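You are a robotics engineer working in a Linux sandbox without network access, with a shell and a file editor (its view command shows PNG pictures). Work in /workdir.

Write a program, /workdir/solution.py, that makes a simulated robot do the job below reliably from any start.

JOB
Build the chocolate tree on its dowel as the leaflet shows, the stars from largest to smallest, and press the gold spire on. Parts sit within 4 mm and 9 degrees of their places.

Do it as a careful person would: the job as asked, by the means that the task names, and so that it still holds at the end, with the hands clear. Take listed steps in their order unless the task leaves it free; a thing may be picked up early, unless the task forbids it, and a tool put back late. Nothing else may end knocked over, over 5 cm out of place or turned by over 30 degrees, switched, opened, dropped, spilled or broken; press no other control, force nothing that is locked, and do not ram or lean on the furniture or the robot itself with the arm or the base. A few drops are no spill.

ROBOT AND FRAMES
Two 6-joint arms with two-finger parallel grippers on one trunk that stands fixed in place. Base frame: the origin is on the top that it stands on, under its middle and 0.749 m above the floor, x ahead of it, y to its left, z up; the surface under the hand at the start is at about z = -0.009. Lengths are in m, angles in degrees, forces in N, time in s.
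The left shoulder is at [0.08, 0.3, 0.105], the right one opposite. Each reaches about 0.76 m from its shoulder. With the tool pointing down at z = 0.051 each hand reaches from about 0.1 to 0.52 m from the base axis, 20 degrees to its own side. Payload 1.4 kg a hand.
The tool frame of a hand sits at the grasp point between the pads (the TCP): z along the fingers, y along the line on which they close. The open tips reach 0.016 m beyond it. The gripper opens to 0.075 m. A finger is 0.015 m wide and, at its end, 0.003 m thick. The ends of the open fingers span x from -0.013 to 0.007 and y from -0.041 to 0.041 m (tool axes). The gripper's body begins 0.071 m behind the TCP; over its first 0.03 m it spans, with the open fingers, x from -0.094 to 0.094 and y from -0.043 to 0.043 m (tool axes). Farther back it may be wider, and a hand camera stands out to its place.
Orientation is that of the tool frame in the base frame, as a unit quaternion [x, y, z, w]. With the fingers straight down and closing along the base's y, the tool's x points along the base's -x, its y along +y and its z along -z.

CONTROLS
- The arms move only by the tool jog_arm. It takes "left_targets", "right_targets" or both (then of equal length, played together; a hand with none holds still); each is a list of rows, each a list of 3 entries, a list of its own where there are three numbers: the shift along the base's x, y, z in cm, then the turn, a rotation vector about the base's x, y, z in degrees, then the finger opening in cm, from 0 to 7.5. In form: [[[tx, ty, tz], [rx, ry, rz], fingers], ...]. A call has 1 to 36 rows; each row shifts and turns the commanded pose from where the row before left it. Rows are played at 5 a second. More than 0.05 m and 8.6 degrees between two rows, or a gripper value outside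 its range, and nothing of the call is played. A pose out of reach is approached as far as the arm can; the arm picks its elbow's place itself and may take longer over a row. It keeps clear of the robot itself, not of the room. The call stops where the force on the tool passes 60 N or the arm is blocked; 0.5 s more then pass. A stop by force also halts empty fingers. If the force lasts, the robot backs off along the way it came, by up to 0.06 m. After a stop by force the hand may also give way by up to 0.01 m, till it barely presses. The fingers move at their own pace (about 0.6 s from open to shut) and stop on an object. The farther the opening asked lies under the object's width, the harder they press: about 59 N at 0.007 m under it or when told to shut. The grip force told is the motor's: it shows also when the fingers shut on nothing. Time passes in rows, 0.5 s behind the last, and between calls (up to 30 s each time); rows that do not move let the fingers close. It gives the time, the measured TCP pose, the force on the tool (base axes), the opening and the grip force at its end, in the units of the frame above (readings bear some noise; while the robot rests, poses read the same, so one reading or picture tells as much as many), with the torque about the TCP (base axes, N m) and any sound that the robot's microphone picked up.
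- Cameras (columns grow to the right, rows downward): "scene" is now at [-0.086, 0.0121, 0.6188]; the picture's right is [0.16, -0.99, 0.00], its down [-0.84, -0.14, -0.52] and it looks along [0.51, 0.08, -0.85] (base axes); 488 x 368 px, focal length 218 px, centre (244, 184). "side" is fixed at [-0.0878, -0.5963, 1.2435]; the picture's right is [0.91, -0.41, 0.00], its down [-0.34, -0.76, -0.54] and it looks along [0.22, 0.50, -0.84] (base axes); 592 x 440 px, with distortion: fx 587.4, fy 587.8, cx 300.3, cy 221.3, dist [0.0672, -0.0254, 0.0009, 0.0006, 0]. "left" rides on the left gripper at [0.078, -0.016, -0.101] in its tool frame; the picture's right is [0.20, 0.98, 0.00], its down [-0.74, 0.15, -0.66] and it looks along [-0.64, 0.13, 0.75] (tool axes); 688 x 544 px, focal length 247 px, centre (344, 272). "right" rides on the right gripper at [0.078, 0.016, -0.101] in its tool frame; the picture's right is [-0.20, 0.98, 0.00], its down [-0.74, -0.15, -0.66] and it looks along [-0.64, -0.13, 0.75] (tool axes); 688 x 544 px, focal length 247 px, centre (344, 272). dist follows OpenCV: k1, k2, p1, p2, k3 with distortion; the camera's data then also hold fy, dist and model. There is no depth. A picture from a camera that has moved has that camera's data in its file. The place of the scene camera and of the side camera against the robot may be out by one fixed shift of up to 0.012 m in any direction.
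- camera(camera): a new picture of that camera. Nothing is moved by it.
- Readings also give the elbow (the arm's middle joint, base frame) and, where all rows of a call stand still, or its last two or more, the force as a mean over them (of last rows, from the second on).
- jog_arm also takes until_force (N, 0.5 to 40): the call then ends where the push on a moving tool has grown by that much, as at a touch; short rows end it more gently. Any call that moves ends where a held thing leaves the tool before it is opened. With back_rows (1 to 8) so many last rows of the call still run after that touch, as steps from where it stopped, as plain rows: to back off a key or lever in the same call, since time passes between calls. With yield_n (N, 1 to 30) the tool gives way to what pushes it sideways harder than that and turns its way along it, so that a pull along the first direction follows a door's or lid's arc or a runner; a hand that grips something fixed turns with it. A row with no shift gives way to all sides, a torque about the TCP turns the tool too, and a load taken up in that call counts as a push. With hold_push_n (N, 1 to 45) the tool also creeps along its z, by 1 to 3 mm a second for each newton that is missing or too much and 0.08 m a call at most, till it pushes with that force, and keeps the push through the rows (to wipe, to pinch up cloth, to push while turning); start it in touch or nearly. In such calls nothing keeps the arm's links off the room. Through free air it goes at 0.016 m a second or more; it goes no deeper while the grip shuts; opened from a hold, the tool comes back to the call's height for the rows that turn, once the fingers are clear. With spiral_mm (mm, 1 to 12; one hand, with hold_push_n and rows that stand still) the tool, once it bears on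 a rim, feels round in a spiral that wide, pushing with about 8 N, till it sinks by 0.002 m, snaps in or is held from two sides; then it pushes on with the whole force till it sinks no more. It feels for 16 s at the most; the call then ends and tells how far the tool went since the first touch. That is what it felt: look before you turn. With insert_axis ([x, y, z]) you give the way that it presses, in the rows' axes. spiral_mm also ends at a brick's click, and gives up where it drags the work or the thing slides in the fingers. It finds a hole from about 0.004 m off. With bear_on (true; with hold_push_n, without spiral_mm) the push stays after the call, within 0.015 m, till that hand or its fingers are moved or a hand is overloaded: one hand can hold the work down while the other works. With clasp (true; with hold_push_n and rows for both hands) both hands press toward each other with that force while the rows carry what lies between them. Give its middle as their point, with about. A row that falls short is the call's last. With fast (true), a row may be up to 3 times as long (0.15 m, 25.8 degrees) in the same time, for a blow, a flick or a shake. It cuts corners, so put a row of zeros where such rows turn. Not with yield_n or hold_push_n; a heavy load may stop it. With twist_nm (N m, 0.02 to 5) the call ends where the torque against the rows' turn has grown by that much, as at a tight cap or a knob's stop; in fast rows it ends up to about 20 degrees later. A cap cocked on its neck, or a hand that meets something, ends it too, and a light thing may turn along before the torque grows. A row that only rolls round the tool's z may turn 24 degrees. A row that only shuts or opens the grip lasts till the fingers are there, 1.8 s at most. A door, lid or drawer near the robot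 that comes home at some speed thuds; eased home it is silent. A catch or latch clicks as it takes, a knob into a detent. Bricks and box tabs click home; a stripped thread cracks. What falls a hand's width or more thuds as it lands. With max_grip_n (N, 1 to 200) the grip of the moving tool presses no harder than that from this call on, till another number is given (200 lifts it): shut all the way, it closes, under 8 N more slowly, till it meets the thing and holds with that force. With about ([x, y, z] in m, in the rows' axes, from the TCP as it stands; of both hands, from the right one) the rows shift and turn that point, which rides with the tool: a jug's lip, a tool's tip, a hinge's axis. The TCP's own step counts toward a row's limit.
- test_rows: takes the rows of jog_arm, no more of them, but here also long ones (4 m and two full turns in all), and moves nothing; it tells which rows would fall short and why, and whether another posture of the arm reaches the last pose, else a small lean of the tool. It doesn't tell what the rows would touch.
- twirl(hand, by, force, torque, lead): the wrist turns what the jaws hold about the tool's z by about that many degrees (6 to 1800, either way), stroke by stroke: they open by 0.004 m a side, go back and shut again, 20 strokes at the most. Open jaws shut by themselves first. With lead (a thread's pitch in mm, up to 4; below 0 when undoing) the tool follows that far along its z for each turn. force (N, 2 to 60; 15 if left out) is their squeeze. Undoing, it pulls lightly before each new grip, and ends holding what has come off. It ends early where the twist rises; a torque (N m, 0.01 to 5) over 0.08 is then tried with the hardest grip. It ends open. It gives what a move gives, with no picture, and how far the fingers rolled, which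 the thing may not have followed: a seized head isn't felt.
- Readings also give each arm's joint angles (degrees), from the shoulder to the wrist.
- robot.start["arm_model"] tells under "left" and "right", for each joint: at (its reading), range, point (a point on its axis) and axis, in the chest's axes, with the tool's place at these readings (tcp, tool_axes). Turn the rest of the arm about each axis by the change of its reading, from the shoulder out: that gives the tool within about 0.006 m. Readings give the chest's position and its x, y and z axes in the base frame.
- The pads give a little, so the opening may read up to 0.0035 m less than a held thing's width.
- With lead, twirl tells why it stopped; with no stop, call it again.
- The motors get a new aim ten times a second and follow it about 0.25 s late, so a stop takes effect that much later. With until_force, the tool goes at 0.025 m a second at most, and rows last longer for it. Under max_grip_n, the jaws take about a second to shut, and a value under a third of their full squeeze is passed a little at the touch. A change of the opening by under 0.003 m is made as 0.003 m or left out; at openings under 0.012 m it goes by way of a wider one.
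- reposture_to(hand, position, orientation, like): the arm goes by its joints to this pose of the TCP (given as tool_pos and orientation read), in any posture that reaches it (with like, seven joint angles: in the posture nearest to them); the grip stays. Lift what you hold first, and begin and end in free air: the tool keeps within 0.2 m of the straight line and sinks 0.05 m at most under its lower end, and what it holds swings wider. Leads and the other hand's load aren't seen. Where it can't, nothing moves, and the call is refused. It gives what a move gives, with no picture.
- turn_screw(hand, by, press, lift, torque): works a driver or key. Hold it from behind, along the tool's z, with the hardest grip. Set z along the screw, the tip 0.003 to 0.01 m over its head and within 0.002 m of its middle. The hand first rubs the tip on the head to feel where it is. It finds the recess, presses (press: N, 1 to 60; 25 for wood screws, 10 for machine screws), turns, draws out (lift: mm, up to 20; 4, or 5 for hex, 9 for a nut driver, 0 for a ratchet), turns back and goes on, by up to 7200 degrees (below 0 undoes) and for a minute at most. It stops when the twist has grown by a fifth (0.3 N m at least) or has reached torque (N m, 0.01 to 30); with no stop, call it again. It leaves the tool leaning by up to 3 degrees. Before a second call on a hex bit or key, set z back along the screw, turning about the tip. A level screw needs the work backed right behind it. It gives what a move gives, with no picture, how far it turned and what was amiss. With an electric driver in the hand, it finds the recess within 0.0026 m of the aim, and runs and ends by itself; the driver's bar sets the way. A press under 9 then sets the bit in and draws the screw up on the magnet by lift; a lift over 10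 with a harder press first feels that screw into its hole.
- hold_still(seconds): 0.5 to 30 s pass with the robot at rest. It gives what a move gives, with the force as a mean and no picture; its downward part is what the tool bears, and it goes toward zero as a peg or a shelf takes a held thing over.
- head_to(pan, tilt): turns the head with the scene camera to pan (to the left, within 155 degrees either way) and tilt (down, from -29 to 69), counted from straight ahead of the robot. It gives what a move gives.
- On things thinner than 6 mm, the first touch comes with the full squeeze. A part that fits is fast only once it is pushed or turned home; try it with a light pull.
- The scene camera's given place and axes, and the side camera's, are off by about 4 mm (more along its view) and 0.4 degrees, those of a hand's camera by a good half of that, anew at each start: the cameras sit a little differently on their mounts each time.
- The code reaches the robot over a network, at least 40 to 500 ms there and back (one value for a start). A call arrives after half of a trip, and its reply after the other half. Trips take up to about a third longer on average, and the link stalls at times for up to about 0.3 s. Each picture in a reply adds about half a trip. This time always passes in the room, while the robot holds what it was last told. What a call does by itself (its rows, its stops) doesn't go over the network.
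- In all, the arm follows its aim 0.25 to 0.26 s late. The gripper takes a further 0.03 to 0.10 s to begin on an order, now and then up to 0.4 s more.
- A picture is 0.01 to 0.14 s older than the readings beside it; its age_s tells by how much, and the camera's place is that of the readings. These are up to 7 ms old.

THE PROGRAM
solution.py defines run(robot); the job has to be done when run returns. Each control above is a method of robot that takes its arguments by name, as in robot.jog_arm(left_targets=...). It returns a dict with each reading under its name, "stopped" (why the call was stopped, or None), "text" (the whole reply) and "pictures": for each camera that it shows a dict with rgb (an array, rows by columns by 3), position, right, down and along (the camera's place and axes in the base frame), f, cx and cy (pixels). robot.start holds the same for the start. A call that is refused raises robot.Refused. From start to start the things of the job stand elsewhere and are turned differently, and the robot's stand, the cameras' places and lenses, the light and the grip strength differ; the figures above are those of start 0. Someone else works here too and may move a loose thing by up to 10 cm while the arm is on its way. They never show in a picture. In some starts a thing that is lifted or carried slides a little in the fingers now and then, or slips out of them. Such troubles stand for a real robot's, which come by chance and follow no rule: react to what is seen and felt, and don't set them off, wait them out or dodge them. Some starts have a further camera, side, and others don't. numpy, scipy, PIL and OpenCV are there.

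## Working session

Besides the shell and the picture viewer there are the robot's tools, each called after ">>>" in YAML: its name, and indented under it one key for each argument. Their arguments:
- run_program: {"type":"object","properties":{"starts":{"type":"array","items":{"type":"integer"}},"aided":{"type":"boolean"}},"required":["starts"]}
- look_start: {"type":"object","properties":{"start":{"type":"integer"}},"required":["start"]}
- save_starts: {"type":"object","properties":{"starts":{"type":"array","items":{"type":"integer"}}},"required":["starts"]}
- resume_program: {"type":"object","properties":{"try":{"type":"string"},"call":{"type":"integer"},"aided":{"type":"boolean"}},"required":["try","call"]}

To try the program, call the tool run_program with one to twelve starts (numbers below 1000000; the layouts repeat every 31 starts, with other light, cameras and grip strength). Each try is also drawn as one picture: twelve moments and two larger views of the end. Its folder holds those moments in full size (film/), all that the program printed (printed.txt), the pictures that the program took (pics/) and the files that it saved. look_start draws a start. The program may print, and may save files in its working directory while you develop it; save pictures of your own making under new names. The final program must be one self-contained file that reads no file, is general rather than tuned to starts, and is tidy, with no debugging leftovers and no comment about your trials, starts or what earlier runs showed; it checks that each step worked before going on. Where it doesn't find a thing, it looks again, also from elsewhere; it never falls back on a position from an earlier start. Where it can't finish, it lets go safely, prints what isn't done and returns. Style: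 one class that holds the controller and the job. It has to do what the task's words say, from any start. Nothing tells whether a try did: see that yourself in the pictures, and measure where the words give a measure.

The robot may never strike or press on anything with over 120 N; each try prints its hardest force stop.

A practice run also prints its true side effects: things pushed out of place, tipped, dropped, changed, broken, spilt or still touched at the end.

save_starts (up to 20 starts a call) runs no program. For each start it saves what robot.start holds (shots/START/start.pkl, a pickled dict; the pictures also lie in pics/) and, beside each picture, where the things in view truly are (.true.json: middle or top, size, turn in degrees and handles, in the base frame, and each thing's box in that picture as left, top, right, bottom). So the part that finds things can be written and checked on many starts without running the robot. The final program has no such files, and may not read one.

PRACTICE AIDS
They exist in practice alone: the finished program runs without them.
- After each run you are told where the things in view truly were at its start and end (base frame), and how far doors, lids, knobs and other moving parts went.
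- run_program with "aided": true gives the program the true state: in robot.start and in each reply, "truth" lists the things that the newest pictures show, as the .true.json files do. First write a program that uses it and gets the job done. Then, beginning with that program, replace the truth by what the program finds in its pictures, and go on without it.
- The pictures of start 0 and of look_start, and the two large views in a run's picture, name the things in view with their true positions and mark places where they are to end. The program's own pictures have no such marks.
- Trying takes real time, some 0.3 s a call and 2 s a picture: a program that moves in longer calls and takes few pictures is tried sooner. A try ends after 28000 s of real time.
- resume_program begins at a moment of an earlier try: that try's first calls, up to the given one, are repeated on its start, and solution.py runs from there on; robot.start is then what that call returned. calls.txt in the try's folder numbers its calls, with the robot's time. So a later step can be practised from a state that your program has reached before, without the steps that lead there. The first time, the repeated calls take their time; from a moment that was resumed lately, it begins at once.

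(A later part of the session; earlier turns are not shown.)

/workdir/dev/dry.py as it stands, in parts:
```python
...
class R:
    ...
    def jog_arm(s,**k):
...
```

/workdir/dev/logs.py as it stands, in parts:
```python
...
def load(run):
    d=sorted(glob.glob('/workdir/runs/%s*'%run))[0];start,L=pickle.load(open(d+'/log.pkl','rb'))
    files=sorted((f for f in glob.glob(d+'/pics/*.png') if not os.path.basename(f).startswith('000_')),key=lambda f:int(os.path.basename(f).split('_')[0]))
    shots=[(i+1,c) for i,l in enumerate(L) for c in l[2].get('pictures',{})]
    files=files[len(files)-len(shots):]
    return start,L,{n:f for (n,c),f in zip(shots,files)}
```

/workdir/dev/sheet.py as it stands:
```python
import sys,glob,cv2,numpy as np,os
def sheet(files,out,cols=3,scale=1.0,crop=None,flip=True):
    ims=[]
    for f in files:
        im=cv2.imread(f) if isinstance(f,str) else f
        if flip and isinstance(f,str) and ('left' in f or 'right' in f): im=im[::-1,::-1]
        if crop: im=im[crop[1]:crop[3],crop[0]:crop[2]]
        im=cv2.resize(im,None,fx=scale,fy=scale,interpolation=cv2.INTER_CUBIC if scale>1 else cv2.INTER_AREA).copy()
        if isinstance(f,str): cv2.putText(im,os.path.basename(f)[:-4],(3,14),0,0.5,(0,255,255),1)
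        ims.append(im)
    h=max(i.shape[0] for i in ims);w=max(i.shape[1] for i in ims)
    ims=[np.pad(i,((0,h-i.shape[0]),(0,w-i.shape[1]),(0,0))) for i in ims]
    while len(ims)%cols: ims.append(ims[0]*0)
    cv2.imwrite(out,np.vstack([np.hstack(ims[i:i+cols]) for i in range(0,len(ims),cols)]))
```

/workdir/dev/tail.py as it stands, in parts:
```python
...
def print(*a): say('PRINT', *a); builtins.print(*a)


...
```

View /workdir/runs/037_start134/film.png

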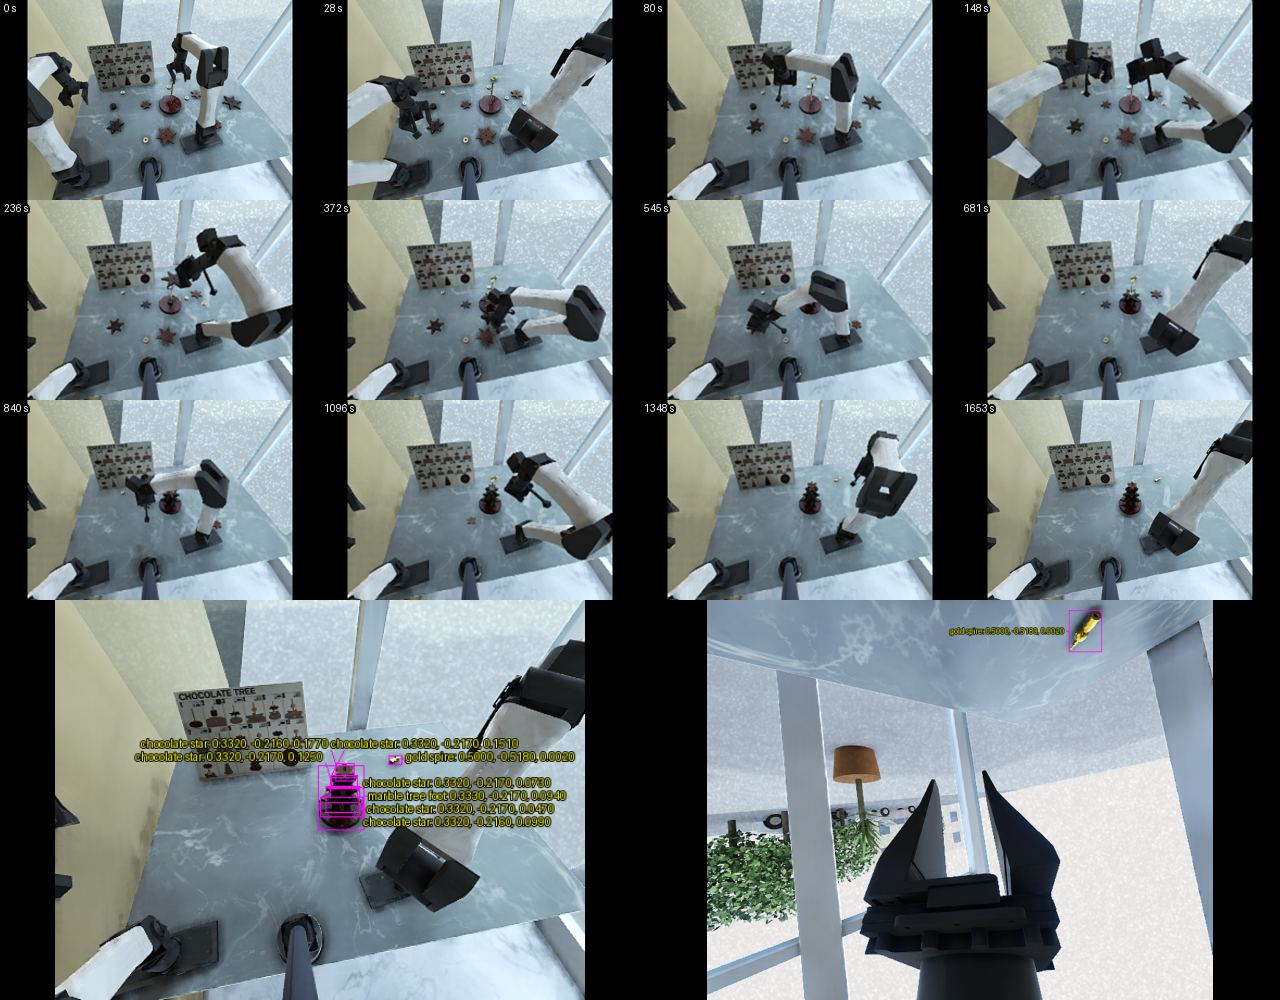

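```bash
cd /workdir && cat dev/logs.py; cat > dev/sp.py <<'E'
import sys,glob,re,pickle
import numpy as np
for d in sorted(sum([glob.glob('/workdir/runs/%s*'%a) for a in sys.argv[1:]],[])):
    try: L=open(d+'/dev.txt').read().split('\n')
    except: continue
    cur=None;o={}
    for l in L:
        if l.startswith('PLAN'): w=l.split(); cur=w[3]+(w[4] if w[3]=='star' else '')
        if l.startswith('  grasp'):
            w=l.split(); o.setdefault(cur,[]).append(w[3]+'/'+w[4])
    print(d[14:], ' '.join(k+':'+','.join(o.get(k,[])[:3]) for k in ('spire','trunk','ring','star1')))
E
python dev/sp.py 03[0-7] 02[5-9]
python - <<'E'
import pickle
s,L=pickle.load(open('/workdir/runs/037_start134/log.pkl','rb'))
for i in range(1026,1040):
    n,k,r=L[i]; print(i+1,n,{a:b for a,b in k.items() if 'targets' not in a},r.get('clock'),r.get('right_finger_gap'),r.get('right_gripper_force'),r.get('right_contact_force'),[ (t['size']) for t in r.get('truth') or [] if 'spire' in t['name']])
E
```

```text
import glob,pickle,cv2,os
def load(run):
    d=sorted(glob.glob('/workdir/runs/%s*'%run))[0];start,L=pickle.load(open(d+'/log.pkl','rb'))
    files=sorted((f for f in glob.glob(d+'/pics/*.png') if not os.path.basename(f).startswith('000_')),key=lambda f:int(os.path.basename(f).split('_')[0]))
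    shots=[(i+1,c) for i,l in enumerate(L) for c in l[2].get('pictures',{})]
    files=files[len(files)-len(shots):]
    return start,L,{n:f for (n,c),f in zip(shots,files)}
025_start40 spire: trunk: ring: star1:
025_start9 spire: trunk: ring: star1:
026_start9 spire: trunk: ring: star1:
027_start16 spire: trunk: ring: star1:
027_start9 spire: trunk: ring: star1:
028_start16 spire: trunk: ring: star1:
028_start9 spire: trunk: ring: star1:
029_start9 spire: trunk: ring: star1:
031_start10 spire:22.9/11.0,23.0/10.7 trunk:37.2/10.6 ring:26.6/11.5,26.5/9.2,26.5/10.9 star1:69.2/10.8
031_start16 spire:23.5/9.0 trunk:37.6/7.6 ring:27.4/8.1,26.6/8.6,27.4/7.6 star1:68.8/12.2,68.8/12.0
031_start18 spire:22.7/10.1,24.6/5.3 trunk:37.5/7.7 ring:26.6/9.6,26.9/9.4,26.3/11.5 star1:68.6/11.3
031_start19 spire: trunk:37.4/6.4 ring: star1:
031_start20 spire:23.1/6.4 trunk:37.0/11.6 ring:26.6/8.9,26.8/11.2,26.4/11.8 star1:69.3/8.1
031_start21 spire:22.7/10.6,22.7/10.3 trunk:37.0/11.0 ring:26.0/11.0,26.6/7.8,26.6/10.7 star1:68.6/10.8
031_start22 spire:23.3/7.4 trunk:37.2/7.5 ring:27.0/11.5,27.0/10.7,26.7/8.9 star1:68.5/10.1
031_start23 spire:23.1/9.3,24.8/10.7 trunk:37.0/9.8 ring:27.3/6.3,27.0/10.9,26.7/7.6 star1:69.4/8.3
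031_start24 spire:23.0/9.7 trunk:37.4/7.2 ring:26.9/8.5,27.6/4.9,27.4/7.5 star1:69.4/8.0
031_start25 spire:23.7/10.2 trunk:36.8/9.9 ring:26.9/10.4,27.5/6.7,27.5/7.1 star1:68.8/11.6
031_start26 spire:22.7/6.2,23.8/6.7 trunk:37.4/7.0 ring:26.9/9.8,26.9/12.4,26.9/7.6 star1:69.3/7.6
031_start9 spire:22.8/11.7,24.6/4.8 trunk:37.2/7.5 ring:27.2/8.1,26.5/10.6,27.2/8.7 star1:68.5/8.0
032_start19 spire:24.7/10.1 trunk:37.4/6.2 ring:27.0/7.6,26.8/9.9,27.4/7.0 star1:69.4/7.8
032_start27 spire:22.8/8.7,23.8/6.1 trunk:37.1/11.1 ring:26.9/7.5,26.5/6.7,27.5/6.6 star1:69.4/7.5
032_start28 spire:23.2/7.3,23.0/8.1 trunk:37.0/9.7,36.0/6.6 ring:27.0/7.5,27.2/7.7,27.0/11.4 star1:68.5/10.3
032_start29 spire: trunk:36.8/7.3 ring:26.6/10.3,27.1/7.9,26.9/11.1 star1:69.1/8.1
032_start30 spire:27.4/8.0,23.2/9.7,22.5/10.2 trunk:35.8/9.3 ring:27.2/9.4,26.7/9.9,27.2/11.3 star1:68.5/9.2
032_start32 spire:23.0/7.7,22.6/10.2,22.6/9.8 trunk:36.8/7.8 ring:26.4/11.2,27.0/9.7,26.9/10.3 star1:69.1/6.6
032_start33 spire:22.8/8.9,23.6/9.7 trunk:37.1/10.7,37.1/11.3 ring:27.0/10.7,26.9/11.0,26.7/5.9 star1:69.2/10.9
032_start34 spire:22.7/10.8 trunk:37.3/11.9 ring:27.0/10.3,27.0/10.8,27.0/6.6 star1:69.1/7.1
032_start35 spire:23.4/8.0 trunk:37.4/7.1 ring:27.6/8.1,26.9/7.5,27.3/7.9 star1:69.3/7.2
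032_start36 spire:32.6/4.7,23.1/7.7,24.5/8.0 trunk:37.7/7.6 ring:26.9/9.9,26.9/10.8,27.4/8.8 star1:69.7/7.2
032_start37 spire:22.7/7.1,23.7/10.5 trunk:37.0/10.9 ring:27.4/6.5,26.9/10.3,26.6/6.6 star1:68.5/10.3
032_start39 spire: trunk:36.6/9.4 ring: star1:68.3/9.1
033_start29 spire: trunk:36.7/9.9 ring:26.6/10.7,27.4/6.0,26.9/10.9 star1:69.1/8.1
033_start31 spire:22.4/11.6,22.4/10.2 trunk:37.7/7.7 ring:27.2/7.5,26.9/7.1,27.5/6.2 star1:69.0/5.9
033_start38 spire:23.4/6.4,23.8/11.3 trunk:37.4/10.0 ring:27.3/7.9,26.9/7.0,27.3/7.2 star1:69.4/7.2
033_start39 spire:23.4/7.1 trunk:36.0/5.5 ring:27.1/9.6,27.4/7.2,27.1/7.0 star1:68.3/9.1
033_start42 spire:22.8/10.0 trunk:37.2/11.0 ring:26.9/6.4,26.6/7.9,26.9/9.7 star1:68.6/10.3
033_start43 spire:22.4/6.1 trunk:37.1/6.8 ring:26.9/9.2,27.2/7.0,26.9/7.9 star1:69.7/6.4
033_start44 spire:24.1/5.3 trunk:37.0/9.8 ring:26.7/10.0,26.7/9.9,27.1/10.2 star1:68.6/9.8
033_start45 spire:24.2/9.0 trunk:36.6/6.9 ring:26.8/9.5,27.2/9.3,27.2/11.9 star1:69.6/10.4
033_start46 spire:24.2/7.7 trunk:37.2/7.2 ring:26.6/10.5,27.6/4.6,27.1/7.7 star1:68.9/12.3
033_start48 spire:23.0/11.6 trunk:37.5/10.6 ring:27.0/11.4,26.7/9.6,26.7/9.1 star1:68.6/10.4
033_start60 spire: trunk:37.0/7.1 ring:26.7/7.7,27.0/7.5,27.0/8.0 star1:69.5/8.2
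033_start9 spire:22.5/10.3,22.5/11.0 trunk:37.1/11.8 ring:27.3/7.0,26.6/7.3,27.3/8.3 star1:68.2/8.3
036_start122 spire: trunk: ring:26.6/7.5 star1:
036_start29 spire: trunk: ring:27.0/7.2 star1:
036_start60 spire: trunk: ring:26.2/6.5 star1:
036_start91 spire: trunk: ring:26.5/6.1,26.9/10.6 star1:
037_start128 spire:24.5/5.7 trunk:37.3/7.6 ring:27.1/10.5,27.2/7.6,27.0/8.9 star1:68.8/11.2
037_start133 spire:22.6/10.7,23.2/12.2 trunk:37.0/11.9 ring:26.8/7.5,26.7/6.7,27.3/8.1 star1:69.4/8.5
037_start134 spire:18.2/6.2,18.8/5.6 trunk:37.0/9.8 ring:26.7/11.6,26.7/9.8,26.7/9.4 star1:69.3/10.9
037_start145 spire:22.7/6.5,22.7/7.0 trunk:37.3/7.0 ring:26.7/7.7,26.7/11.7,26.7/10.6 star1:69.4/9.5
037_start147 spire:23.1/10.9,24.9/11.2 trunk:36.9/10.0 ring:27.4/6.4,27.1/10.2,27.2/11.6 star1:69.4/7.8
037_start152 spire:23.2/8.9,23.6/8.5 trunk:36.9/11.0,36.9/9.9 ring:27.0/7.4,27.0/10.6,26.7/8.0 star1:67.9/8.4
037_start153 spire:24.4/8.1 trunk:37.1/7.1 ring:27.0/8.6,27.5/6.2,27.3/7.8 star1:69.0/11.6
037_start184 spire:25.1/5.8 trunk:37.6/7.7 ring:27.1/8.0,27.1/12.2,27.1/12.1 star1:69.3/8.0
037_start41 spire:22.9/10.8,23.3/10.0 trunk:37.4/10.4 ring:27.0/10.7,27.0/8.8,26.6/7.6 star1:68.8/9.0
037_start47 spire:23.8/8.9 trunk:37.1/11.3 ring:26.9/6.3,26.9/10.8,27.2/5.9 star1:68.0/8.6
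037_start49 spire:23.2/5.3,25.0/4.7 trunk:37.4/7.3 ring:27.1/9.4,27.1/11.2,26.8/7.5 star1:69.1/7.3
037_start50 spire:24.2/8.1 trunk:37.4/7.9 ring:26.0/8.6,26.2/7.8,26.2/9.5 star1:69.3/6.5
1027 jog_arm {} 1206.0 0.036 0.0 [6.5, 0.8, 0.2] [[0.027, 0.027, 0.068]]
1028 camera {'camera': 'right'} None None None None [[0.027, 0.027, 0.068]]
1029 jog_arm {} 1207.2 0.036 0.0 [7.7, 1.2, 1.7] [[0.027, 0.027, 0.068]]
1030 jog_arm {} 1209.3 0.036 0.1 [2.0, 0.9, 0.9] [[0.027, 0.027, 0.068]]
1031 jog_arm {} 1210.2 0.036 0.0 [-10.1, -1.5, -0.4] [[0.027, 0.027, 0.068]]
1032 jog_arm {'max_grip_n': 8} 1212.8 0.0185 5.4 [2.4, 0.5, -0.1] [[0.027, 0.027, 0.068]]
1033 jog_arm {} 1213.9 0.0182 6.2 [2.2, 0.5, -0.8] [[0.027, 0.027, 0.068]]
1034 test_rows {} None None None None [[0.027, 0.027, 0.068]]
1035 test_rows {} None None None None [[0.027, 0.027, 0.068]]
1036 test_rows {} None None None None [[0.027, 0.027, 0.068]]
1037 jog_arm {} 1216.5 0.0182 5.5 [-2.1, -1.0, -2.0] [[0.027, 0.027, 0.068]]
1038 camera {'camera': 'right'} None None None None [[0.027, 0.027, 0.068]]
1039 test_rows {} None None None None [[0.027, 0.027, 0.068]]
1040 jog_arm {} 1223.9 0.0182 6.0 [3.1, 3.6, -0.9] [[0.027, 0.027, 0.068]]
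```

```bash
cd /workdir && cat dev/common.py | head -40; python - <<'E'
import pickle,sys,cv2,numpy as np
sys.path.insert(0,'dev')
from logs import load
s,L,P=load('037_start134')
for i in (1028,1038,1047,1058,1073,1110):
    print(i,[t for t in L[i-1][2].get('truth') or [] if 'spire' in t['name']])
print(L[1031][2]['text'][:1200])
ims=[cv2.resize(cv2.imread(P[i])[120:340,230:450],None,fx=2,fy=2,interpolation=cv2.INTER_CUBIC) for i in (1022,1028,1038,1047,1058,1073)]
cv2.imwrite('v/sp134.png',np.vstack([np.hstack(ims[:3]),np.hstack(ims[3:])]))
E
```

```text
import sys,pickle,json,glob,time,types,os
sys.path[:0]=['/workdir/dev']
import numpy as np,cv2
np.set_printoptions(precision=3,suppress=True,linewidth=200)
def source(): return ''.join(open(f).read() for f in sorted(glob.glob('/workdir/src/*.py')))
open('/tmp/prog.py','w').write(source());sys.path.insert(0,'/tmp')
import prog
from prog import *
from sheet import sheet
def tname(t):
    n=t['name']
    if 'star' in n: return 'star %d'%(1+int(np.argmin([abs(s[0]*2e-3-t['size'][0]) for s in STARS.values()])))
    return n.split()[-1]
def alltruth(st):
    Tt={}
    for f in glob.glob(f'/workdir/shots/{st%31}/pics/*.true.json'):
        for t in json.load(open(f))['things']: Tt[(t['name'],tuple(t['centre']))]=t
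    return list(Tt.values())
def true_rest(t):
    n=tname(t);c=np.array([*t['centre'][:2],0]);y=t['yaw']*DEG
    if n=='leaflet': return frame(c,turn(UP*y))@frame((0,-.0965,0))
    return lying(n,c,y+np.pi*(n=='spire'))
def overlay(J,view,things=None,z=1,box=None):
    im=((np.clip(view.image[:,:,2::-1]/255.,0,1))**.8*255).astype('u1');h,w=im.shape[:2];box=box or (0,0,w,h)
    im=cv2.resize(im[box[1]:box[3],box[0]:box[2]],None,fx=z,fy=z,interpolation=cv2.INTER_CUBIC)
    for t in things or J.known():
        o=trace(view,t.shape,inverse(J.eye(view,J.state))@J.pose(t),J.occlusion(view,J.state,t))
        for u in (o.uv-box[:2]+.5)*z-.5: cv2.circle(im,tuple(int(round(a)) for a in u),1 if z>1.5 else 0,(0,255,0) if id(t) in view.fits else (0,0,255),-1)
    return im[::-1,::-1].copy() if view.arm else im
def errors(J,tr):
    o=[]
    for th in J.known():
        if th.holder is not J.table or th is J.leaflet: continue
        M=J.pose(th);c=middle(th.name,M);C=[t for t in tr if tname(t)==th.name];t=min(C,key=lambda t:norm(c-t['centre']))
        o.append((th.name,(c-t['centre'])*1e3))
    return o
def restored(start,run='007_start8'):
    J=ChocolateTree(Record(start=start));J.state,J.cov,L=pickle.load(open(f'/workdir/dev/{run}.state','rb'))
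    for t,(k,r,s) in zip(J.things,L): t.holder=J.table if k else None;t.rest=r;t.sightings=s
    for a in J.arms.values(): J.fade(a.drift,0)
1028 [{'name': 'gold spire', 'centre': [0.564, -0.342, 0.005], 'size': [0.027, 0.027, 0.068], 'yaw': 105.0, 'tilt': 88, 'foot_top_z': [-0.01, 0.019]}]
1038 [{'name': 'gold spire', 'centre': [0.564, -0.343, 0.053], 'size': [0.027, 0.027, 0.068], 'yaw': 109.0, 'tilt': 88, 'foot_top_z': [0.038, 0.067]}]
1047 [{'name': 'gold spire', 'centre': [0.364, -0.007, 0.002], 'size': [0.027, 0.027, 0.068], 'yaw': -57.0, 'tilt': 88, 'foot_top_z': [-0.014, 0.018]}]
1058 [{'name': 'gold spire', 'centre': [0.364, -0.007, 0.002], 'size': [0.027, 0.027, 0.068], 'yaw': -57.0, 'tilt': 88, 'foot_top_z': [-0.014, 0.018]}]
1073 [{'name': 'gold spire', 'centre': [0.365, -0.007, 0.049], 'size': [0.027, 0.027, 0.068], 'yaw': -57.0, 'tilt': 88, 'foot_top_z': [0.033, 0.066]}]
1110 [{'name': 'gold spire', 'centre': [0.5, -0.518, 0.002], 'size': [0.027, 0.027, 0.068], 'yaw': 12.0, 'tilt': 88, 'foot_top_z': [-0.015, 0.019]}]
clock: 1212.8
left_tool_pos: [0.2504, 0.3571, 0.2971]
left_orientation: [-0.129, 0.906, 0.049, 0.401]
left_contact_force: [-0.1, -0.7, -2.9]
left_mean force: [-0.17, -0.94, -3.28]
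left_moment: [0.03, -0.06, -0.03]
left_finger_gap: 0.0749
left_gripper_force: 0.1
left_joint angles: [-18.6, -35.5, 0.0, 96.3, 71.7, 87.4, -1.3]
left_elbow: [-0.0659, 0.2569, 0.32]
right_tool_pos: [0.5606, -0.3145, 0.0121]
right_orientation: [0.593, 0.74, -0.198, 0.247]
right_contact_force: [2.4, 0.5, -0.1]
right_mean force: [-2.16, -0.24, 0.33]
right_moment: [-0.01, 0.0, 0.03]
right_finger_gap: 0.0185
right_gripper_force: 5.4
right_joint angles: [5.7, 53.0, 0.0, 55.0, 66.9, 126.6, 81.4]
right_elbow: [0.29, -0.2772, 0.2639]
right joints allow a turn about the tool's z of: [30.0, -60.0]
chest position: [0.0001, 0.0001, 0.105]
chest axes: [[1.0, 0.0, 0.0], [0.0, 1.0, 0.0], [0.0, 0.0, 1.0]]
head pan, tilt: [-16.9, 52.2]
```

View /workdir/v/sp134.png

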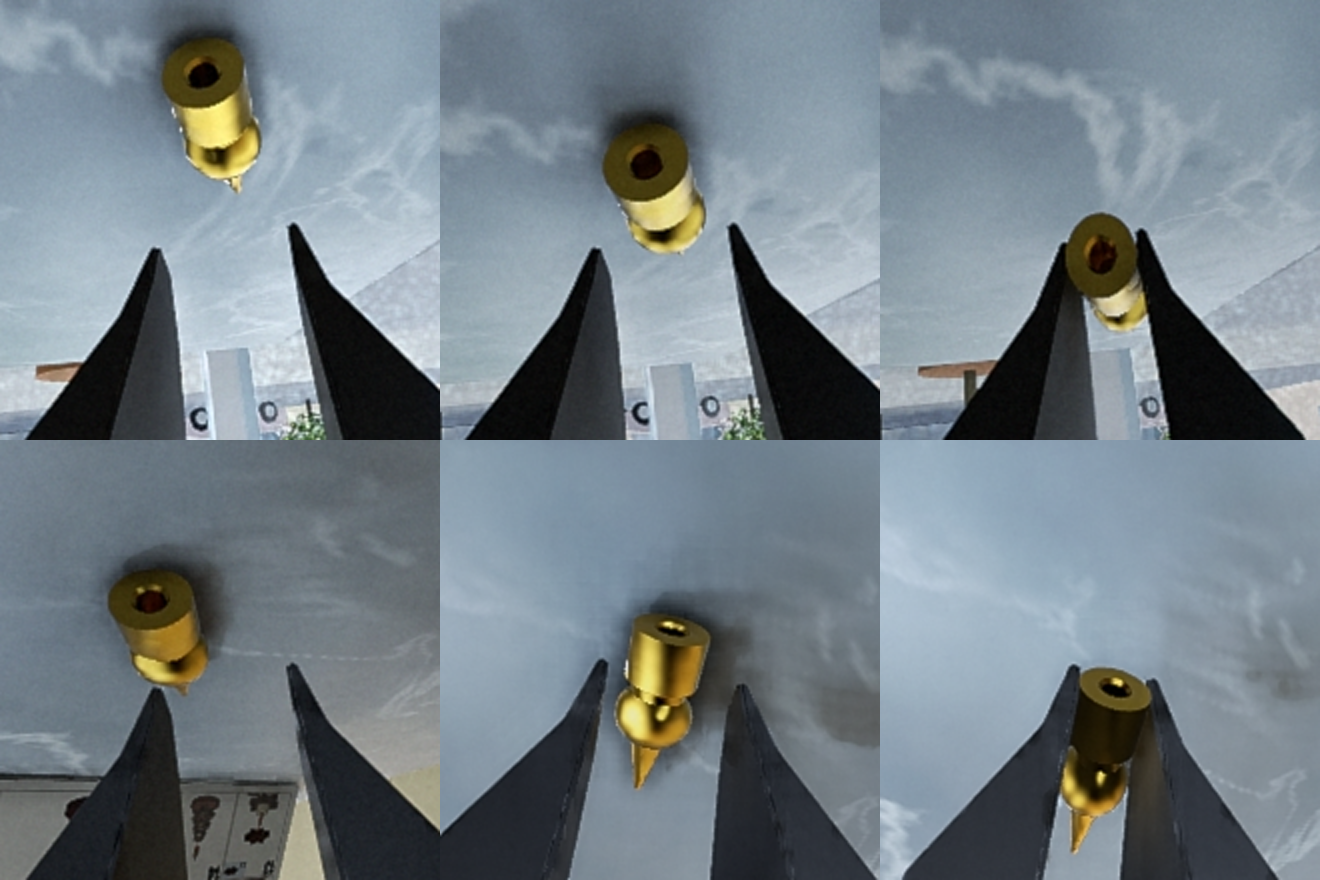

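```bash
cd /workdir && grep -n "^ *103[0-3]\b" runs/037_start134/calls.txt | cut -c1-200; head -5 runs/037_start134/calls.txt | cut -c1-200; cat > solution.py <<'E'
def run(robot):
    Z=[0,0,0]
    for f in (2,3,3.5,4,4.5,5,5.5,6,6.5,7,7.5,8,9,10,11,12,14,16):
        r=robot.jog_arm(right_targets=[[Z,Z,0]]*2,max_grip_n=f)
        r2=robot.jog_arm(right_targets=[[Z,Z,0]]*2)
        print(f,r['clock'],r['right_finger_gap'],r['right_gripper_force'],r2['right_finger_gap'],r2['right_gripper_force'])
E
```

```text
1030:1030 1209.3 s jog_arm
1031:1031 1210.2 s jog_arm
1032:1032 1212.8 s jog_arm
1033:1033 1213.9 s jog_arm
1 0.1 s camera
2 1.9 s camera
3 2.4 s test_rows
4 5.3 s jog_arm
5 5.5 s test_rows
```

>>> resume_program:
  try: "037_start134"
  call: 1031

```text
start 134: the program ran to its end; ended at 1252 s after 36 calls; force stops 0; side effects: tr spire broken; tr spire is still touched; picture: runs/038_start134/film.png
truly, at the start (base frame, m): marble tree foot middle [0.331, -0.218, 0.094], turned -97.0 degrees; chocolate trunk middle [0.42, 0.149, 0.004], turned -50.0 degrees; chocolate star middle [0.229, -0.629, -0.003], turned 15.0 degrees; white chocolate ring middle [0.144, -0.009, -0.002], turned 158.0 degrees; chocolate star middle [0.136, -0.125, -0.003], turned 146.0 degrees; white chocolate ring middle [0.35, -0.348, -0.002], turned 3.0 degrees; chocolate star middle [0.279, 0.145, -0.003], turned -87.0 degrees; white chocolate ring middle [0.274, -0.442, -0.002], turned -172.0 degrees; chocolate star middle [0.366, -0.431, -0.003], turned -18.0 degrees; white chocolate ring middle [0.484, -0.263, -0.002], turned -126.0 degrees; chocolate star middle [0.378, -0.061, -0.003], turned -152.0 degrees; white chocolate ring middle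 [0.531, 0.077, -0.002], turned 1.0 degrees; chocolate star middle [0.116, -0.436, -0.003], turned -90.0 degrees; gold spire middle [0.564, -0.342, 0.005], turned 105.0 degrees; chocolate tree leaflet middle [0.678, 0.019, 0.124], turned -96.0 degrees
truly, at the end (base frame, m): marble tree foot middle [0.333, -0.217, 0.094], turned -97.0 degrees; chocolate trunk middle [0.332, -0.217, 0.028], turned -88.0 degrees; chocolate star middle [0.332, -0.217, 0.047], turned 130.0 degrees; white chocolate ring middle [0.333, -0.217, 0.138], turned 103.0 degrees; chocolate star middle [0.332, -0.217, 0.073], turned 41.0 degrees; white chocolate ring middle [0.333, -0.217, 0.06], turned 23.0 degrees; chocolate star middle [0.332, -0.216, 0.099], turned -109.0 degrees; white chocolate ring middle [0.332, -0.217, 0.112], turned -121.0 degrees; chocolate star middle [0.332, -0.217, 0.125], turned 41.0 degrees; white chocolate ring middle [0.333, -0.217, 0.086], turned -136.0 degrees; chocolate star middle [0.332, -0.217, 0.151], turned -110.0 degrees; white chocolate ring middle [0.333, -0.216, 0.164], turned -24.0 degrees; chocolate star middle [0.333, -0.217, 0.177], turned 101.0 degrees; gold spire middle [0.564, -0.342, 0.005], turned 115.0 degrees; chocolate tree leaflet middle [0.678, 0.019, 0.124], turned -96.0 degrees
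2 1212.1 0.0231 1.3 0.0231 1.5
3 1214.7 0.0195 4.5 0.0195 4.9
3.5 1216.9 0.0195 5.1 0.0195 5.2
4 1219.0 0.0195 4.4 0.0195 4.9
4.5 1221.2 0.0195 4.6 0.0195 5.4
5 1223.4 0.0195 5.0 0.0195 5.1
5.5 1225.5 0.0195 4.2 0.0195 5.1
6 1227.7 0.0195 4.8 0.0195 4.7
6.5 1229.8 0.0195 4.9 0.0195 4.8
7 1232.0 0.0195 5.0 0.0195 4.7
7.5 1234.2 0.0195 4.9 0.0195 5.0
8 1236.3 0.0195 5.2 0.0195 4.5
9 1238.5 0.0188 5.6 0.0188 5.8
10 1240.6 0.0178 6.1 0.0178 6.0
11 1243.3 0.0165 7.4 0.0165 6.5
12 1246.0 0.0155 8.2 0.0152 8.0
14 1248.2 0.0142 9.4 0.0125 11.7
16 1250.9 0.0116 12.1 0.0109 11.7
```

```bash
cd /workdir && cat > solution.py <<'E'
def run(robot):
    Z=[0,0,0]
    for f in (1,1.5,2,2.5,3,3.5,4,5,6,7):
        r=robot.jog_arm(right_targets=[[Z,Z,0]]*2,max_grip_n=f)
        r2=robot.jog_arm(right_targets=[[Z,Z,0]]*2)
        r3=robot.jog_arm(right_targets=[[Z,Z,0]]*2)
        print(f,r['clock'],*[(x['right_finger_gap'],x['right_gripper_force']) for x in (r,r2,r3)])
        robot.jog_arm(right_targets=[[Z,Z,3.2]]*2)
        if r3['right_finger_gap']<0.0215: break
E
```

```text
(no output)
```

>>> resume_program:
  try: "037_start134"
  call: 1031

```text
start 134: the program ran to its end; ended at 1231 s after 16 calls; force stops 0; side effects: none; picture: runs/039_start134/film.png
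truly, at the start (base frame, m): marble tree foot middle [0.331, -0.218, 0.094], turned -97.0 degrees; chocolate trunk middle [0.42, 0.149, 0.004], turned -50.0 degrees; chocolate star middle [0.229, -0.629, -0.003], turned 15.0 degrees; white chocolate ring middle [0.144, -0.009, -0.002], turned 158.0 degrees; chocolate star middle [0.136, -0.125, -0.003], turned 146.0 degrees; white chocolate ring middle [0.35, -0.348, -0.002], turned 3.0 degrees; chocolate star middle [0.279, 0.145, -0.003], turned -87.0 degrees; white chocolate ring middle [0.274, -0.442, -0.002], turned -172.0 degrees; chocolate star middle [0.366, -0.431, -0.003], turned -18.0 degrees; white chocolate ring middle [0.484, -0.263, -0.002], turned -126.0 degrees; chocolate star middle [0.378, -0.061, -0.003], turned -152.0 degrees; white chocolate ring middle [0.531, 0.077, -0.002], turned 1.0 degrees; chocolate star middle [0.116, -0.436, -0.003], turned -90.0 degrees; gold spire middle [0.564, -0.342, 0.005], turned 105.0 degrees; chocolate tree leaflet middle [0.678, 0.019, 0.124], turned -96.0 degrees
truly, at the end (base frame, m): marble tree foot middle [0.333, -0.217, 0.094], turned -97.0 degrees; chocolate trunk middle [0.332, -0.217, 0.028], turned -88.0 degrees; chocolate star middle [0.332, -0.217, 0.047], turned 130.0 degrees; chocolate star middle [0.332, -0.217, 0.073], turned 41.0 degrees; chocolate star middle [0.332, -0.216, 0.099], turned -109.0 degrees; chocolate star middle [0.332, -0.217, 0.125], turned 41.0 degrees; chocolate star middle [0.332, -0.217, 0.151], turned -110.0 degrees; chocolate star middle [0.333, -0.217, 0.177], turned 101.0 degrees; gold spire middle [0.565, -0.343, 0.004], turned -177.0 degrees; chocolate tree leaflet middle [0.678, 0.019, 0.124], turned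 -96.0 degrees
1 1212.1 (0.0231, 1.3) (0.0231, 1.5) (0.0231, 1.4)
1.5 1217.2 (0.0228, 2.8) (0.0228, 3.3) (0.0224, 1.7)
2 1222.3 (0.0224, 3.4) (0.0224, 3.4) (0.0224, 3.4)
2.5 1227.4 (0.0215, 4.4) (0.0211, 4.0) (0.0211, 4.4)
```

```bash
cd /workdir && grep -h "tight\|grasp" runs/037_start134/dev.txt | tr '\n' ';'; echo; for d in runs/03[1237]*; do echo $d $(grep -h "tight" $d/dev.txt | awk '{printf "%s/%s/%.0f ", $3,$4,$5}'); done; cat dev/tg2.py
```

```text
  grasp 73 True 37.0 9.8;  grasp 144 True 69.3 10.9;  tight 158 68.6 24.7 25;  grasp 215 True 26.7 11.6;  grasp 282 True 61.4 10.4;  tight 296 61.1 24.9 25;  grasp 349 True 26.7 9.8;  grasp 402 True 53.1 11.4;  tight 416 52.8 25.0 25;  grasp 470 True 26.7 9.4;  grasp 531 True 46.2 10.9;  tight 545 45.9 25.6 25;  grasp 597 True 26.7 10.3;  grasp 652 True 38.9 10.4;  tight 666 38.9 25.5 25;  grasp 721 True 26.7 6.5;  grasp 884 True 32.7 8.7;  tight 898 32.0 24.0 25;  grasp 933 True 32.3 10.3;  tight 947 32.0 24.4 25;  grasp 1033 True 18.2 6.2;  grasp 1068 True 18.8 5.6;
runs/031_start10 68.6/24.8/6 60.6/24.4/6 52.6/24.6/6 45.5/24.4/6 38.6/24.9/6 31.8/25.0/6
runs/031_start16 68.2/21.6/6 67.0/27.2/6 60.2/21.4/6 52.3/21.5/6 45.4/22.0/6 38.4/22.2/6 31.4/22.3/6
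runs/031_start18 68.0/22.9/6 60.2/23.0/6 52.1/23.0/6 45.4/22.8/6 38.4/23.5/6 31.6/24.1/6
runs/031_start19
runs/031_start20 68.2/26.9/6 60.5/27.3/6 52.4/27.8/6 45.5/22.1/6 38.5/22.5/6 31.7/22.0/6
runs/031_start21 67.8/21.2/6 59.9/21.6/6 52.1/21.6/6 45.4/22.2/6 38.4/22.2/6 31.4/22.0/6
runs/031_start22 67.9/22.7/6 60.1/22.6/6 52.1/22.6/6 44.9/22.3/6 38.4/22.3/6 31.5/22.1/6
runs/031_start23 68.5/25.1/6 60.6/25.5/6 52.6/25.8/6 45.7/26.4/6 38.7/26.5/6 31.8/26.0/6
runs/031_start24 68.6/22.5/6 60.7/23.0/6 52.8/22.9/6 45.6/22.8/6 38.9/22.8/6 31.7/24.1/6
runs/031_start25 68.2/26.9/6 60.2/25.8/6 52.2/26.8/6 45.4/26.9/6 38.4/26.9/6 31.4/27.2/6
runs/031_start26 68.6/22.6/6 60.5/22.7/6 52.8/23.3/6 45.8/23.8/6 38.8/23.3/6 31.8/23.2/6
runs/031_start9 66.9/9.2/2 60.3/8.8/2 60.2/8.6/2 51.5/9.2/2 44.4/10.5/1 38.5/7.4/1 31.1/9.4/1
runs/032_start19 68.3/26.1/6 60.2/26.8/6 52.3/26.5/6 45.4/27.0/6 38.5/27.2/6 31.6/27.2/6
runs/032_start27 68.3/26.9/6 60.5/27.0/6 52.7/21.7/6 45.6/22.2/6 38.8/27.2/6 31.6/21.6/6
runs/032_start28 67.8/26.6/6 59.7/25.6/6 52.0/26.0/6 52.0/26.1/6 52.0/26.7/6 45.0/26.0/6 38.0/26.4/6 31.5/27.3/6
runs/032_start29 68.4/22.3/6 60.2/22.1/6 52.4/22.1/6 45.4/22.7/6 38.5/23.3/6
runs/032_start30 67.3/23.6/6 59.4/23.1/6 52.1/26.9/6 45.2/26.4/6 38.4/26.1/6 31.4/26.2/6
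runs/032_start32 68.2/24.4/6 60.2/24.9/6 52.2/24.4/6 45.3/24.8/6 38.2/24.5/6 31.5/25.2/6
runs/032_start33 68.5/24.9/6 60.5/25.3/6 52.5/25.8/6 45.7/26.2/6 38.8/25.3/6 31.8/25.4/6
runs/032_start34 68.0/26.6/6 60.2/27.4/6 52.1/26.8/6 45.4/27.0/6 38.3/27.0/6 31.6/27.0/6
runs/032_start35 68.6/21.4/6 60.5/21.9/6 52.5/22.6/6 45.5/21.5/6 38.5/23.0/6 31.8/22.7/6
runs/032_start36 69.0/21.1/6 61.0/22.4/6 52.9/22.3/6 45.9/22.2/6 38.8/22.7/6 32.0/22.8/6
runs/032_start37 67.2/22.6/6 59.4/23.3/6 52.2/26.6/6 44.6/23.6/6 44.2/24.5/6 38.2/27.1/6 31.0/25.0/6
runs/032_start39 63.7/25.0/5
runs/033_start29 68.4/22.7/25 60.2/23.1/25 52.4/23.6/25 45.4/23.3/25 38.5/23.0/25
runs/033_start31 67.7/21.9/25 59.8/22.1/25 51.3/18.3/20 45.2/17.5/20 38.4/17.6/20 31.6/23.1/20
runs/033_start38 68.6/26.3/25 60.8/26.4/25 52.6/26.5/25 45.6/27.2/25 39.0/22.0/25 32.0/21.5/25
runs/033_start39 67.3/15.5/17 59.7/16.1/17 51.2/14.7/16 51.5/8.0/10 45.5/9.3/10 38.6/9.6/10 38.3/10.8/10 32.0/8.1/10
runs/033_start42 67.9/25.8/25 60.0/25.7/25 52.3/26.1/25 45.4/26.3/25 38.4/26.4/25 31.7/26.0/25
runs/033_start43 69.0/26.1/25 60.9/26.1/25 53.0/26.5/25 45.9/26.6/25 38.8/26.4/25 32.0/27.0/25
runs/033_start44 68.0/24.2/25 60.1/24.3/25 52.1/25.0/25 45.5/24.5/25 38.6/25.2/25 31.7/24.5/25
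runs/033_start45 69.0/25.3/25 61.0/25.5/25 52.9/26.5/25 45.8/26.4/25 38.9/26.2/25 32.0/26.0/25
runs/033_start46 68.4/22.5/25 60.7/22.6/25 52.6/22.8/25 45.6/22.7/25 38.6/22.9/25 31.9/22.2/25 31.7/22.3/25
runs/033_start48 67.8/25.1/25 59.9/25.8/25 51.8/24.4/25 45.1/25.5/25 38.1/25.5/25 31.6/26.0/25
runs/033_start60 68.5/22.5/25 60.5/22.4/25 52.7/22.1/25 45.5/22.5/25 38.7/23.0/25 38.7/23.4/25
runs/033_start9 66.6/8.9/12 60.5/7.6/12 59.2/10.1/10 59.4/7.3/10 52.6/8.3/10 44.2/9.7/10 45.4/7.4/10 38.6/7.6/10 31.2/8.7/10
runs/037_start128 68.2/22.1/25 60.4/22.2/25 52.2/21.9/25 45.4/22.2/25 38.3/21.9/25 31.6/22.6/25
runs/037_start133 68.7/23.1/25 60.7/23.3/25 60.7/23.3/25 52.6/23.3/25 45.7/23.9/25 38.7/23.3/25 31.9/23.1/25 31.8/23.9/25
runs/037_start134 68.6/24.7/25 61.1/24.9/25 52.8/25.0/25 45.9/25.6/25 38.9/25.5/25 32.0/24.0/25 32.0/24.4/25
runs/037_start145 68.3/26.9/25 60.5/21.4/25 52.4/21.9/25 45.6/22.2/25 38.6/22.6/25 31.6/22.2/25
runs/037_start147 68.8/26.3/25 60.8/26.6/25 52.8/25.6/25 45.6/25.3/25 38.7/25.3/25 32.0/26.6/25
runs/037_start152 67.0/10.3/12 58.9/8.2/10 52.4/7.2/10 45.3/7.9/10 38.4/8.2/10 30.4/9.3/10
runs/037_start153 68.4/22.8/25 60.3/23.4/25 60.3/22.8/25 52.5/23.5/25 45.5/23.1/25 38.6/23.3/25 31.6/22.5/25
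runs/037_start184 69.0/23.1/25 61.1/23.9/25 52.8/23.3/25 45.9/23.7/25 38.9/23.4/25 32.0/23.5/25
runs/037_start41 68.1/24.4/25 60.3/25.0/25 52.2/24.7/25 45.5/25.1/25 38.5/24.8/25 31.4/24.5/25
runs/037_start47 66.6/9.6/12 58.5/8.8/11 52.0/7.6/11 45.2/8.2/11 38.4/9.2/11 31.6/7.5/11
runs/037_start49 68.4/22.2/25 60.3/23.3/25 52.4/23.1/25 45.4/23.3/25 38.5/23.4/25 31.6/23.5/25
runs/037_start50 68.0/26.6/25 60.3/21.5/25 52.4/21.8/25 45.3/21.2/25 38.5/21.5/25 38.5/21.7/25 31.5/27.4/25
import sys;from logs import load
import glob,os,numpy as np
for d in sorted(glob.glob('/workdir/runs/03[012]_*')):
    run=os.path.basename(d)
    try: st,L,F=load(run)
    except Exception as e: continue
    seq=None;o=[]
    for i,(n,a,r) in enumerate(L):
        if n!='jog_arm' or 'refused' in r: continue
        h='left' if 'left_targets' in a else 'right'
        g=a.get('max_grip_n')
        if g==10:
            p=L[i-1][2];seq=[(p[h+'_finger_gap']*1e3,p[h+'_gripper_force'])]
        if seq is not None:
            if g and g>8: seq.append((r[h+'_finger_gap']*1e3,r[h+'_gripper_force']))
            else:
                s=np.array(seq);e=(s[0,0]-s[:,0])-0.055*(s[:,1]-s[0,1]);o.append('%.2f'%e.max() if e.max()<.45 else str(e.round(1)));seq=None
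    print(run,*o)
```

```bash
cd /workdir && cat > solution.py <<'E'
def run(robot):
    Z=[0,0,0]
    for o in (2.5,2.4,2.35,2.3,2.25,2.2,2.15,2.1,2.05):
        r=robot.jog_arm(right_targets=[[Z,Z,o]]*2,max_grip_n=8)
        r2=robot.jog_arm(right_targets=[[Z,Z,o]]*2)
        r3=robot.jog_arm(right_targets=[[Z,Z,o]]*2)
        r4=robot.jog_arm(right_targets=[[Z,Z,2.9]]*2)
        print(o,r['clock'],*[(x['right_finger_gap'],x['right_gripper_force']) for x in (r,r2,r3,r4)])
E
```

```text
(no output)
```

>>> resume_program:
  try: "037_start134"
  call: 1031

```text
start 134: the program ran to its end; ended at 1254 s after 36 calls; force stops 0; side effects: tr spire broken; picture: runs/040_start134/film.png
truly, at the start (base frame, m): marble tree foot middle [0.331, -0.218, 0.094], turned -97.0 degrees; chocolate trunk middle [0.42, 0.149, 0.004], turned -50.0 degrees; chocolate star middle [0.229, -0.629, -0.003], turned 15.0 degrees; white chocolate ring middle [0.144, -0.009, -0.002], turned 158.0 degrees; chocolate star middle [0.136, -0.125, -0.003], turned 146.0 degrees; white chocolate ring middle [0.35, -0.348, -0.002], turned 3.0 degrees; chocolate star middle [0.279, 0.145, -0.003], turned -87.0 degrees; white chocolate ring middle [0.274, -0.442, -0.002], turned -172.0 degrees; chocolate star middle [0.366, -0.431, -0.003], turned -18.0 degrees; white chocolate ring middle [0.484, -0.263, -0.002], turned -126.0 degrees; chocolate star middle [0.378, -0.061, -0.003], turned -152.0 degrees; white chocolate ring middle [0.531, 0.077, -0.002], turned 1.0 degrees; chocolate star middle [0.116, -0.436, -0.003], turned -90.0 degrees; gold spire middle [0.564, -0.342, 0.005], turned 105.0 degrees; chocolate tree leaflet middle [0.678, 0.019, 0.124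], turned -96.0 degrees
truly, at the end (base frame, m): marble tree foot middle [0.333, -0.217, 0.094], turned -97.0 degrees; chocolate trunk middle [0.332, -0.217, 0.028], turned -88.0 degrees; chocolate star middle [0.332, -0.217, 0.047], turned 130.0 degrees; chocolate star middle [0.332, -0.217, 0.073], turned 41.0 degrees; chocolate star middle [0.332, -0.216, 0.099], turned -109.0 degrees; chocolate star middle [0.332, -0.217, 0.125], turned 41.0 degrees; chocolate star middle [0.332, -0.217, 0.151], turned -110.0 degrees; chocolate star middle [0.333, -0.217, 0.177], turned 101.0 degrees; gold spire middle [0.565, -0.342, 0.004], turned 27.0 degrees; chocolate tree leaflet middle [0.678, 0.019, 0.124], turned -96.0 degrees
2.5 1211.7 (0.0257, 0.0) (0.0257, 0.0) (0.0257, 0.0) (0.029, 0.0)
2.4 1216.7 (0.0231, 0.8) (0.0231, 0.2) (0.0231, 0.8) (0.029, 0.1)
2.35 1221.4 (0.0234, 0.5) (0.0234, 1.3) (0.0234, 0.9) (0.0294, 0.1)
2.3 1226.1 (0.0228, 1.8) (0.0228, 1.9) (0.0228, 1.6) (0.0287, 0.2)
2.25 1230.7 (0.0211, 4.1) (0.0211, 4.1) (0.0211, 4.7) (0.029, 0.0)
2.2 1235.4 (0.0231, 0.1) (0.0231, 0.1) (0.0231, 0.1) (0.029, 0.1)
2.15 1240.1 (0.0201, 5.0) (0.0201, 4.6) (0.0201, 5.3) (0.029, 0.1)
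2.1 1245.0 (0.0221, 0.0) (0.0221, 0.0) (0.0221, 0.0) (0.029, 0.0)
2.05 1250.3 (0.0221, 0.1) (0.0221, 0.1) (0.0221, 0.1) (0.029, 0.1)
```

```bash
cd /workdir; grep -h "grasp" runs/037_start50/dev.txt | head -4; cat > solution.py <<'E'
def run(robot):
    Z=[0,0,0]
    h=min(('left','right'),key=lambda h:robot.start[h+'_tool_pos'][2])
    def go(o,**k):
        r=robot.jog_arm(**{h+'_targets':[[Z,Z,o]]*2},**k); return '%.1f/%.1f'%(r[h+'_finger_gap']*1e3,r[h+'_gripper_force'])
    for f in (1,2,2.5,3,4,6):
        o=[]
        for k in range(7):
            o.append(go(0,max_grip_n=f)+' '+go(0)); go(3.8+0.07*k)
        print(f,' | '.join(o))
    for k in range(5):
        print('staged',go(0,max_grip_n=2),go(0,max_grip_n=3),go(0,max_grip_n=5),go(0,max_grip_n=8),go(0,max_grip_n=9),go(0,max_grip_n=10)); go(3.8+0.07*k)
    for k in range(5):
        print('staged',go(0,max_grip_n=2),go(0,max_grip_n=8),go(0)); go(3.8+0.07*k)
E
```

```text
  grasp 74 True 37.4 7.9
  grasp 134 True 69.3 6.5
  grasp 212 True 26.0 8.6
  grasp 268 True 60.7 9.7
```

>>> resume_program:
  try: "037_start50"
  call: 210

```text
start 50: the program ran to its end; ended at 510 s after 181 calls; force stops 0; side effects: tr ring0 broken; picture: runs/041_start50/film.png
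truly, at the start (base frame, m): marble tree foot middle [0.368, -0.041, 0.103], turned -96.0 degrees; chocolate trunk middle [0.29, 0.157, 0.013], turned 138.0 degrees; chocolate star middle [0.487, -0.3, 0.006], turned 138.0 degrees; white chocolate ring middle [0.509, 0.042, 0.007], turned -80.0 degrees; chocolate star middle [0.257, 0.373, 0.006], turned -58.0 degrees; white chocolate ring middle [0.2, -0.158, 0.007], turned 13.0 degrees; chocolate star middle [0.467, 0.383, 0.006], turned -81.0 degrees; white chocolate ring middle [0.293, -0.433, 0.007], turned -151.0 degrees; chocolate star middle [0.498, -0.126, 0.006], turned -100.0 degrees; white chocolate ring middle [0.2, -0.098, 0.007], turned 157.0 degrees; chocolate star middle [0.195, 0.173, 0.006], turned -25.0 degrees; white chocolate ring middle [0.461, 0.215, 0.007], turned 76.0 degrees; chocolate star middle [0.286, -0.346, 0.006], turned -55.0 degrees; gold spire middle [0.244, 0.017, 0.013], turned -28.0 degrees; chocolate tree leaflet middle [0.682, 0.185, 0.132], turned -99.0 degrees
truly, at the end (base frame, m): marble tree foot middle [0.368, -0.041, 0.103], turned -96.0 degrees; chocolate trunk middle [0.368, -0.04, 0.037], turned 148.0 degrees; chocolate star middle [0.368, -0.041, 0.056], turned -170.0 degrees; white chocolate ring middle [0.512, 0.04, 0.007], turned -76.0 degrees; chocolate star middle [0.257, 0.373, 0.006], turned -58.0 degrees; white chocolate ring middle [0.2, -0.158, 0.007], turned 13.0 degrees; chocolate star middle [0.467, 0.383, 0.006], turned -81.0 degrees; white chocolate ring middle [0.293, -0.433, 0.007], turned -151.0 degrees; chocolate star middle [0.498, -0.126, 0.006], turned -100.0 degrees; white chocolate ring middle [0.2, -0.098, 0.007], turned 157.0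 degrees; chocolate star middle [0.195, 0.173, 0.006], turned -25.0 degrees; white chocolate ring middle [0.461, 0.215, 0.007], turned 76.0 degrees; chocolate star middle [0.286, -0.346, 0.006], turned -55.0 degrees; gold spire middle [0.244, 0.017, 0.013], turned -28.0 degrees; chocolate tree leaflet middle [0.682, 0.185, 0.132], turned -99.0 degrees
1 27.3/1.2 27.3/1.2 | 27.1/3.5 27.1/3.4 | 27.3/1.6 27.3/1.3 | 26.8/3.9 26.8/4.2 | 27.3/1.6 27.3/1.7 | 26.8/3.7 26.8/3.6 | 27.3/1.8 27.3/1.5
2 24.0/2.9 24.0/3.7 | 24.0/4.6 24.0/5.0 | 24.2/1.4 24.2/1.8 | 23.1/4.4 23.1/4.3 | 23.1/5.3 23.1/5.0 | 23.1/5.5 23.1/5.1 | 23.3/1.7 23.3/1.9
2.5 22.7/4.2 22.7/3.9 | 22.9/1.4 22.9/1.3 | 22.2/5.2 22.2/4.9 | 21.8/5.1 21.8/5.0 | 22.0/2.0 22.0/1.7 | 21.1/5.3 21.1/5.1 | 21.1/4.6 21.1/5.5
3 20.9/4.9 20.9/5.0 | 20.9/5.4 20.9/5.8 | 21.3/2.1 21.3/1.7 | 20.7/5.8 20.7/5.9 | 20.7/5.1 20.7/4.8 | 20.7/5.4 20.7/5.5 | 20.9/1.8 20.9/2.1
4 20.7/4.7 20.7/3.8 | 20.2/6.1 20.2/6.0 | 20.2/6.4 20.2/6.0 | 20.0/5.0 20.0/5.5 | 19.8/5.7 19.8/5.5 | 19.8/6.2 19.8/5.5 | 19.6/5.4 19.6/5.5
6 19.4/6.0 19.4/6.6 | 19.1/9.9 19.1/10.1 | 19.4/6.8 19.4/6.7 | 19.6/5.6 19.6/5.9 | 18.9/4.9 18.9/5.4 | 18.7/9.3 18.7/9.1 | 18.9/6.0 18.9/7.1
staged 18.9/5.9 18.9/5.6 18.9/5.7 18.9/5.7 18.9/5.6 18.7/9.9
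staged 18.7/6.4 18.7/6.4 18.7/6.0 18.7/6.0 18.7/6.1 18.7/6.4
staged 18.7/6.6 18.7/5.9 18.7/5.8 18.7/5.9 18.7/5.9 18.7/5.9
staged 18.7/5.8 18.7/5.7 18.7/5.5 18.7/5.6 18.7/6.1 18.5/10.3
staged 18.5/6.5 18.5/6.0 18.5/6.7 18.5/6.1 18.5/6.2 18.5/5.9
staged 18.5/5.7 18.5/6.3 18.5/6.6
staged 18.5/5.9 18.5/5.7 18.5/6.1
staged 18.5/5.5 18.5/4.8 18.5/5.3
staged 18.7/1.2 18.3/7.5 18.3/7.3
staged 18.3/6.4 18.3/6.1 18.3/6.0
```

```bash
cd /workdir && ls runs/041_start50/film | tr '\n' ' '; python - <<'E'
import cv2,numpy as np,sys
sys.path.insert(0,'dev')
from logs import load
s,L,P=load('037_start50')
a=cv2.imread('runs/041_start50/film.png');print(a.shape,[k for k in P if 195<k<225])
ks=[k for k in P if 195<k<225]
ims=[cv2.resize(cv2.imread(P[i])[140:340,240:440],None,fx=2,fy=2,interpolation=cv2.INTER_CUBIC) for i in ks[:3]]
cv2.imwrite('v/r50.png',np.vstack([a[600:,:1200],np.hstack(ims)]))
E
```

```text
00_0s.png 01_29s.png 02_52s.png 03_79s.png 04_104s.png 05_135s.png 06_182s.png 07_229s.png 08_284s.png 09_351s.png 10_435s.png 11_510s.png (1000, 1280, 3) [202, 207, 217, 220]
```

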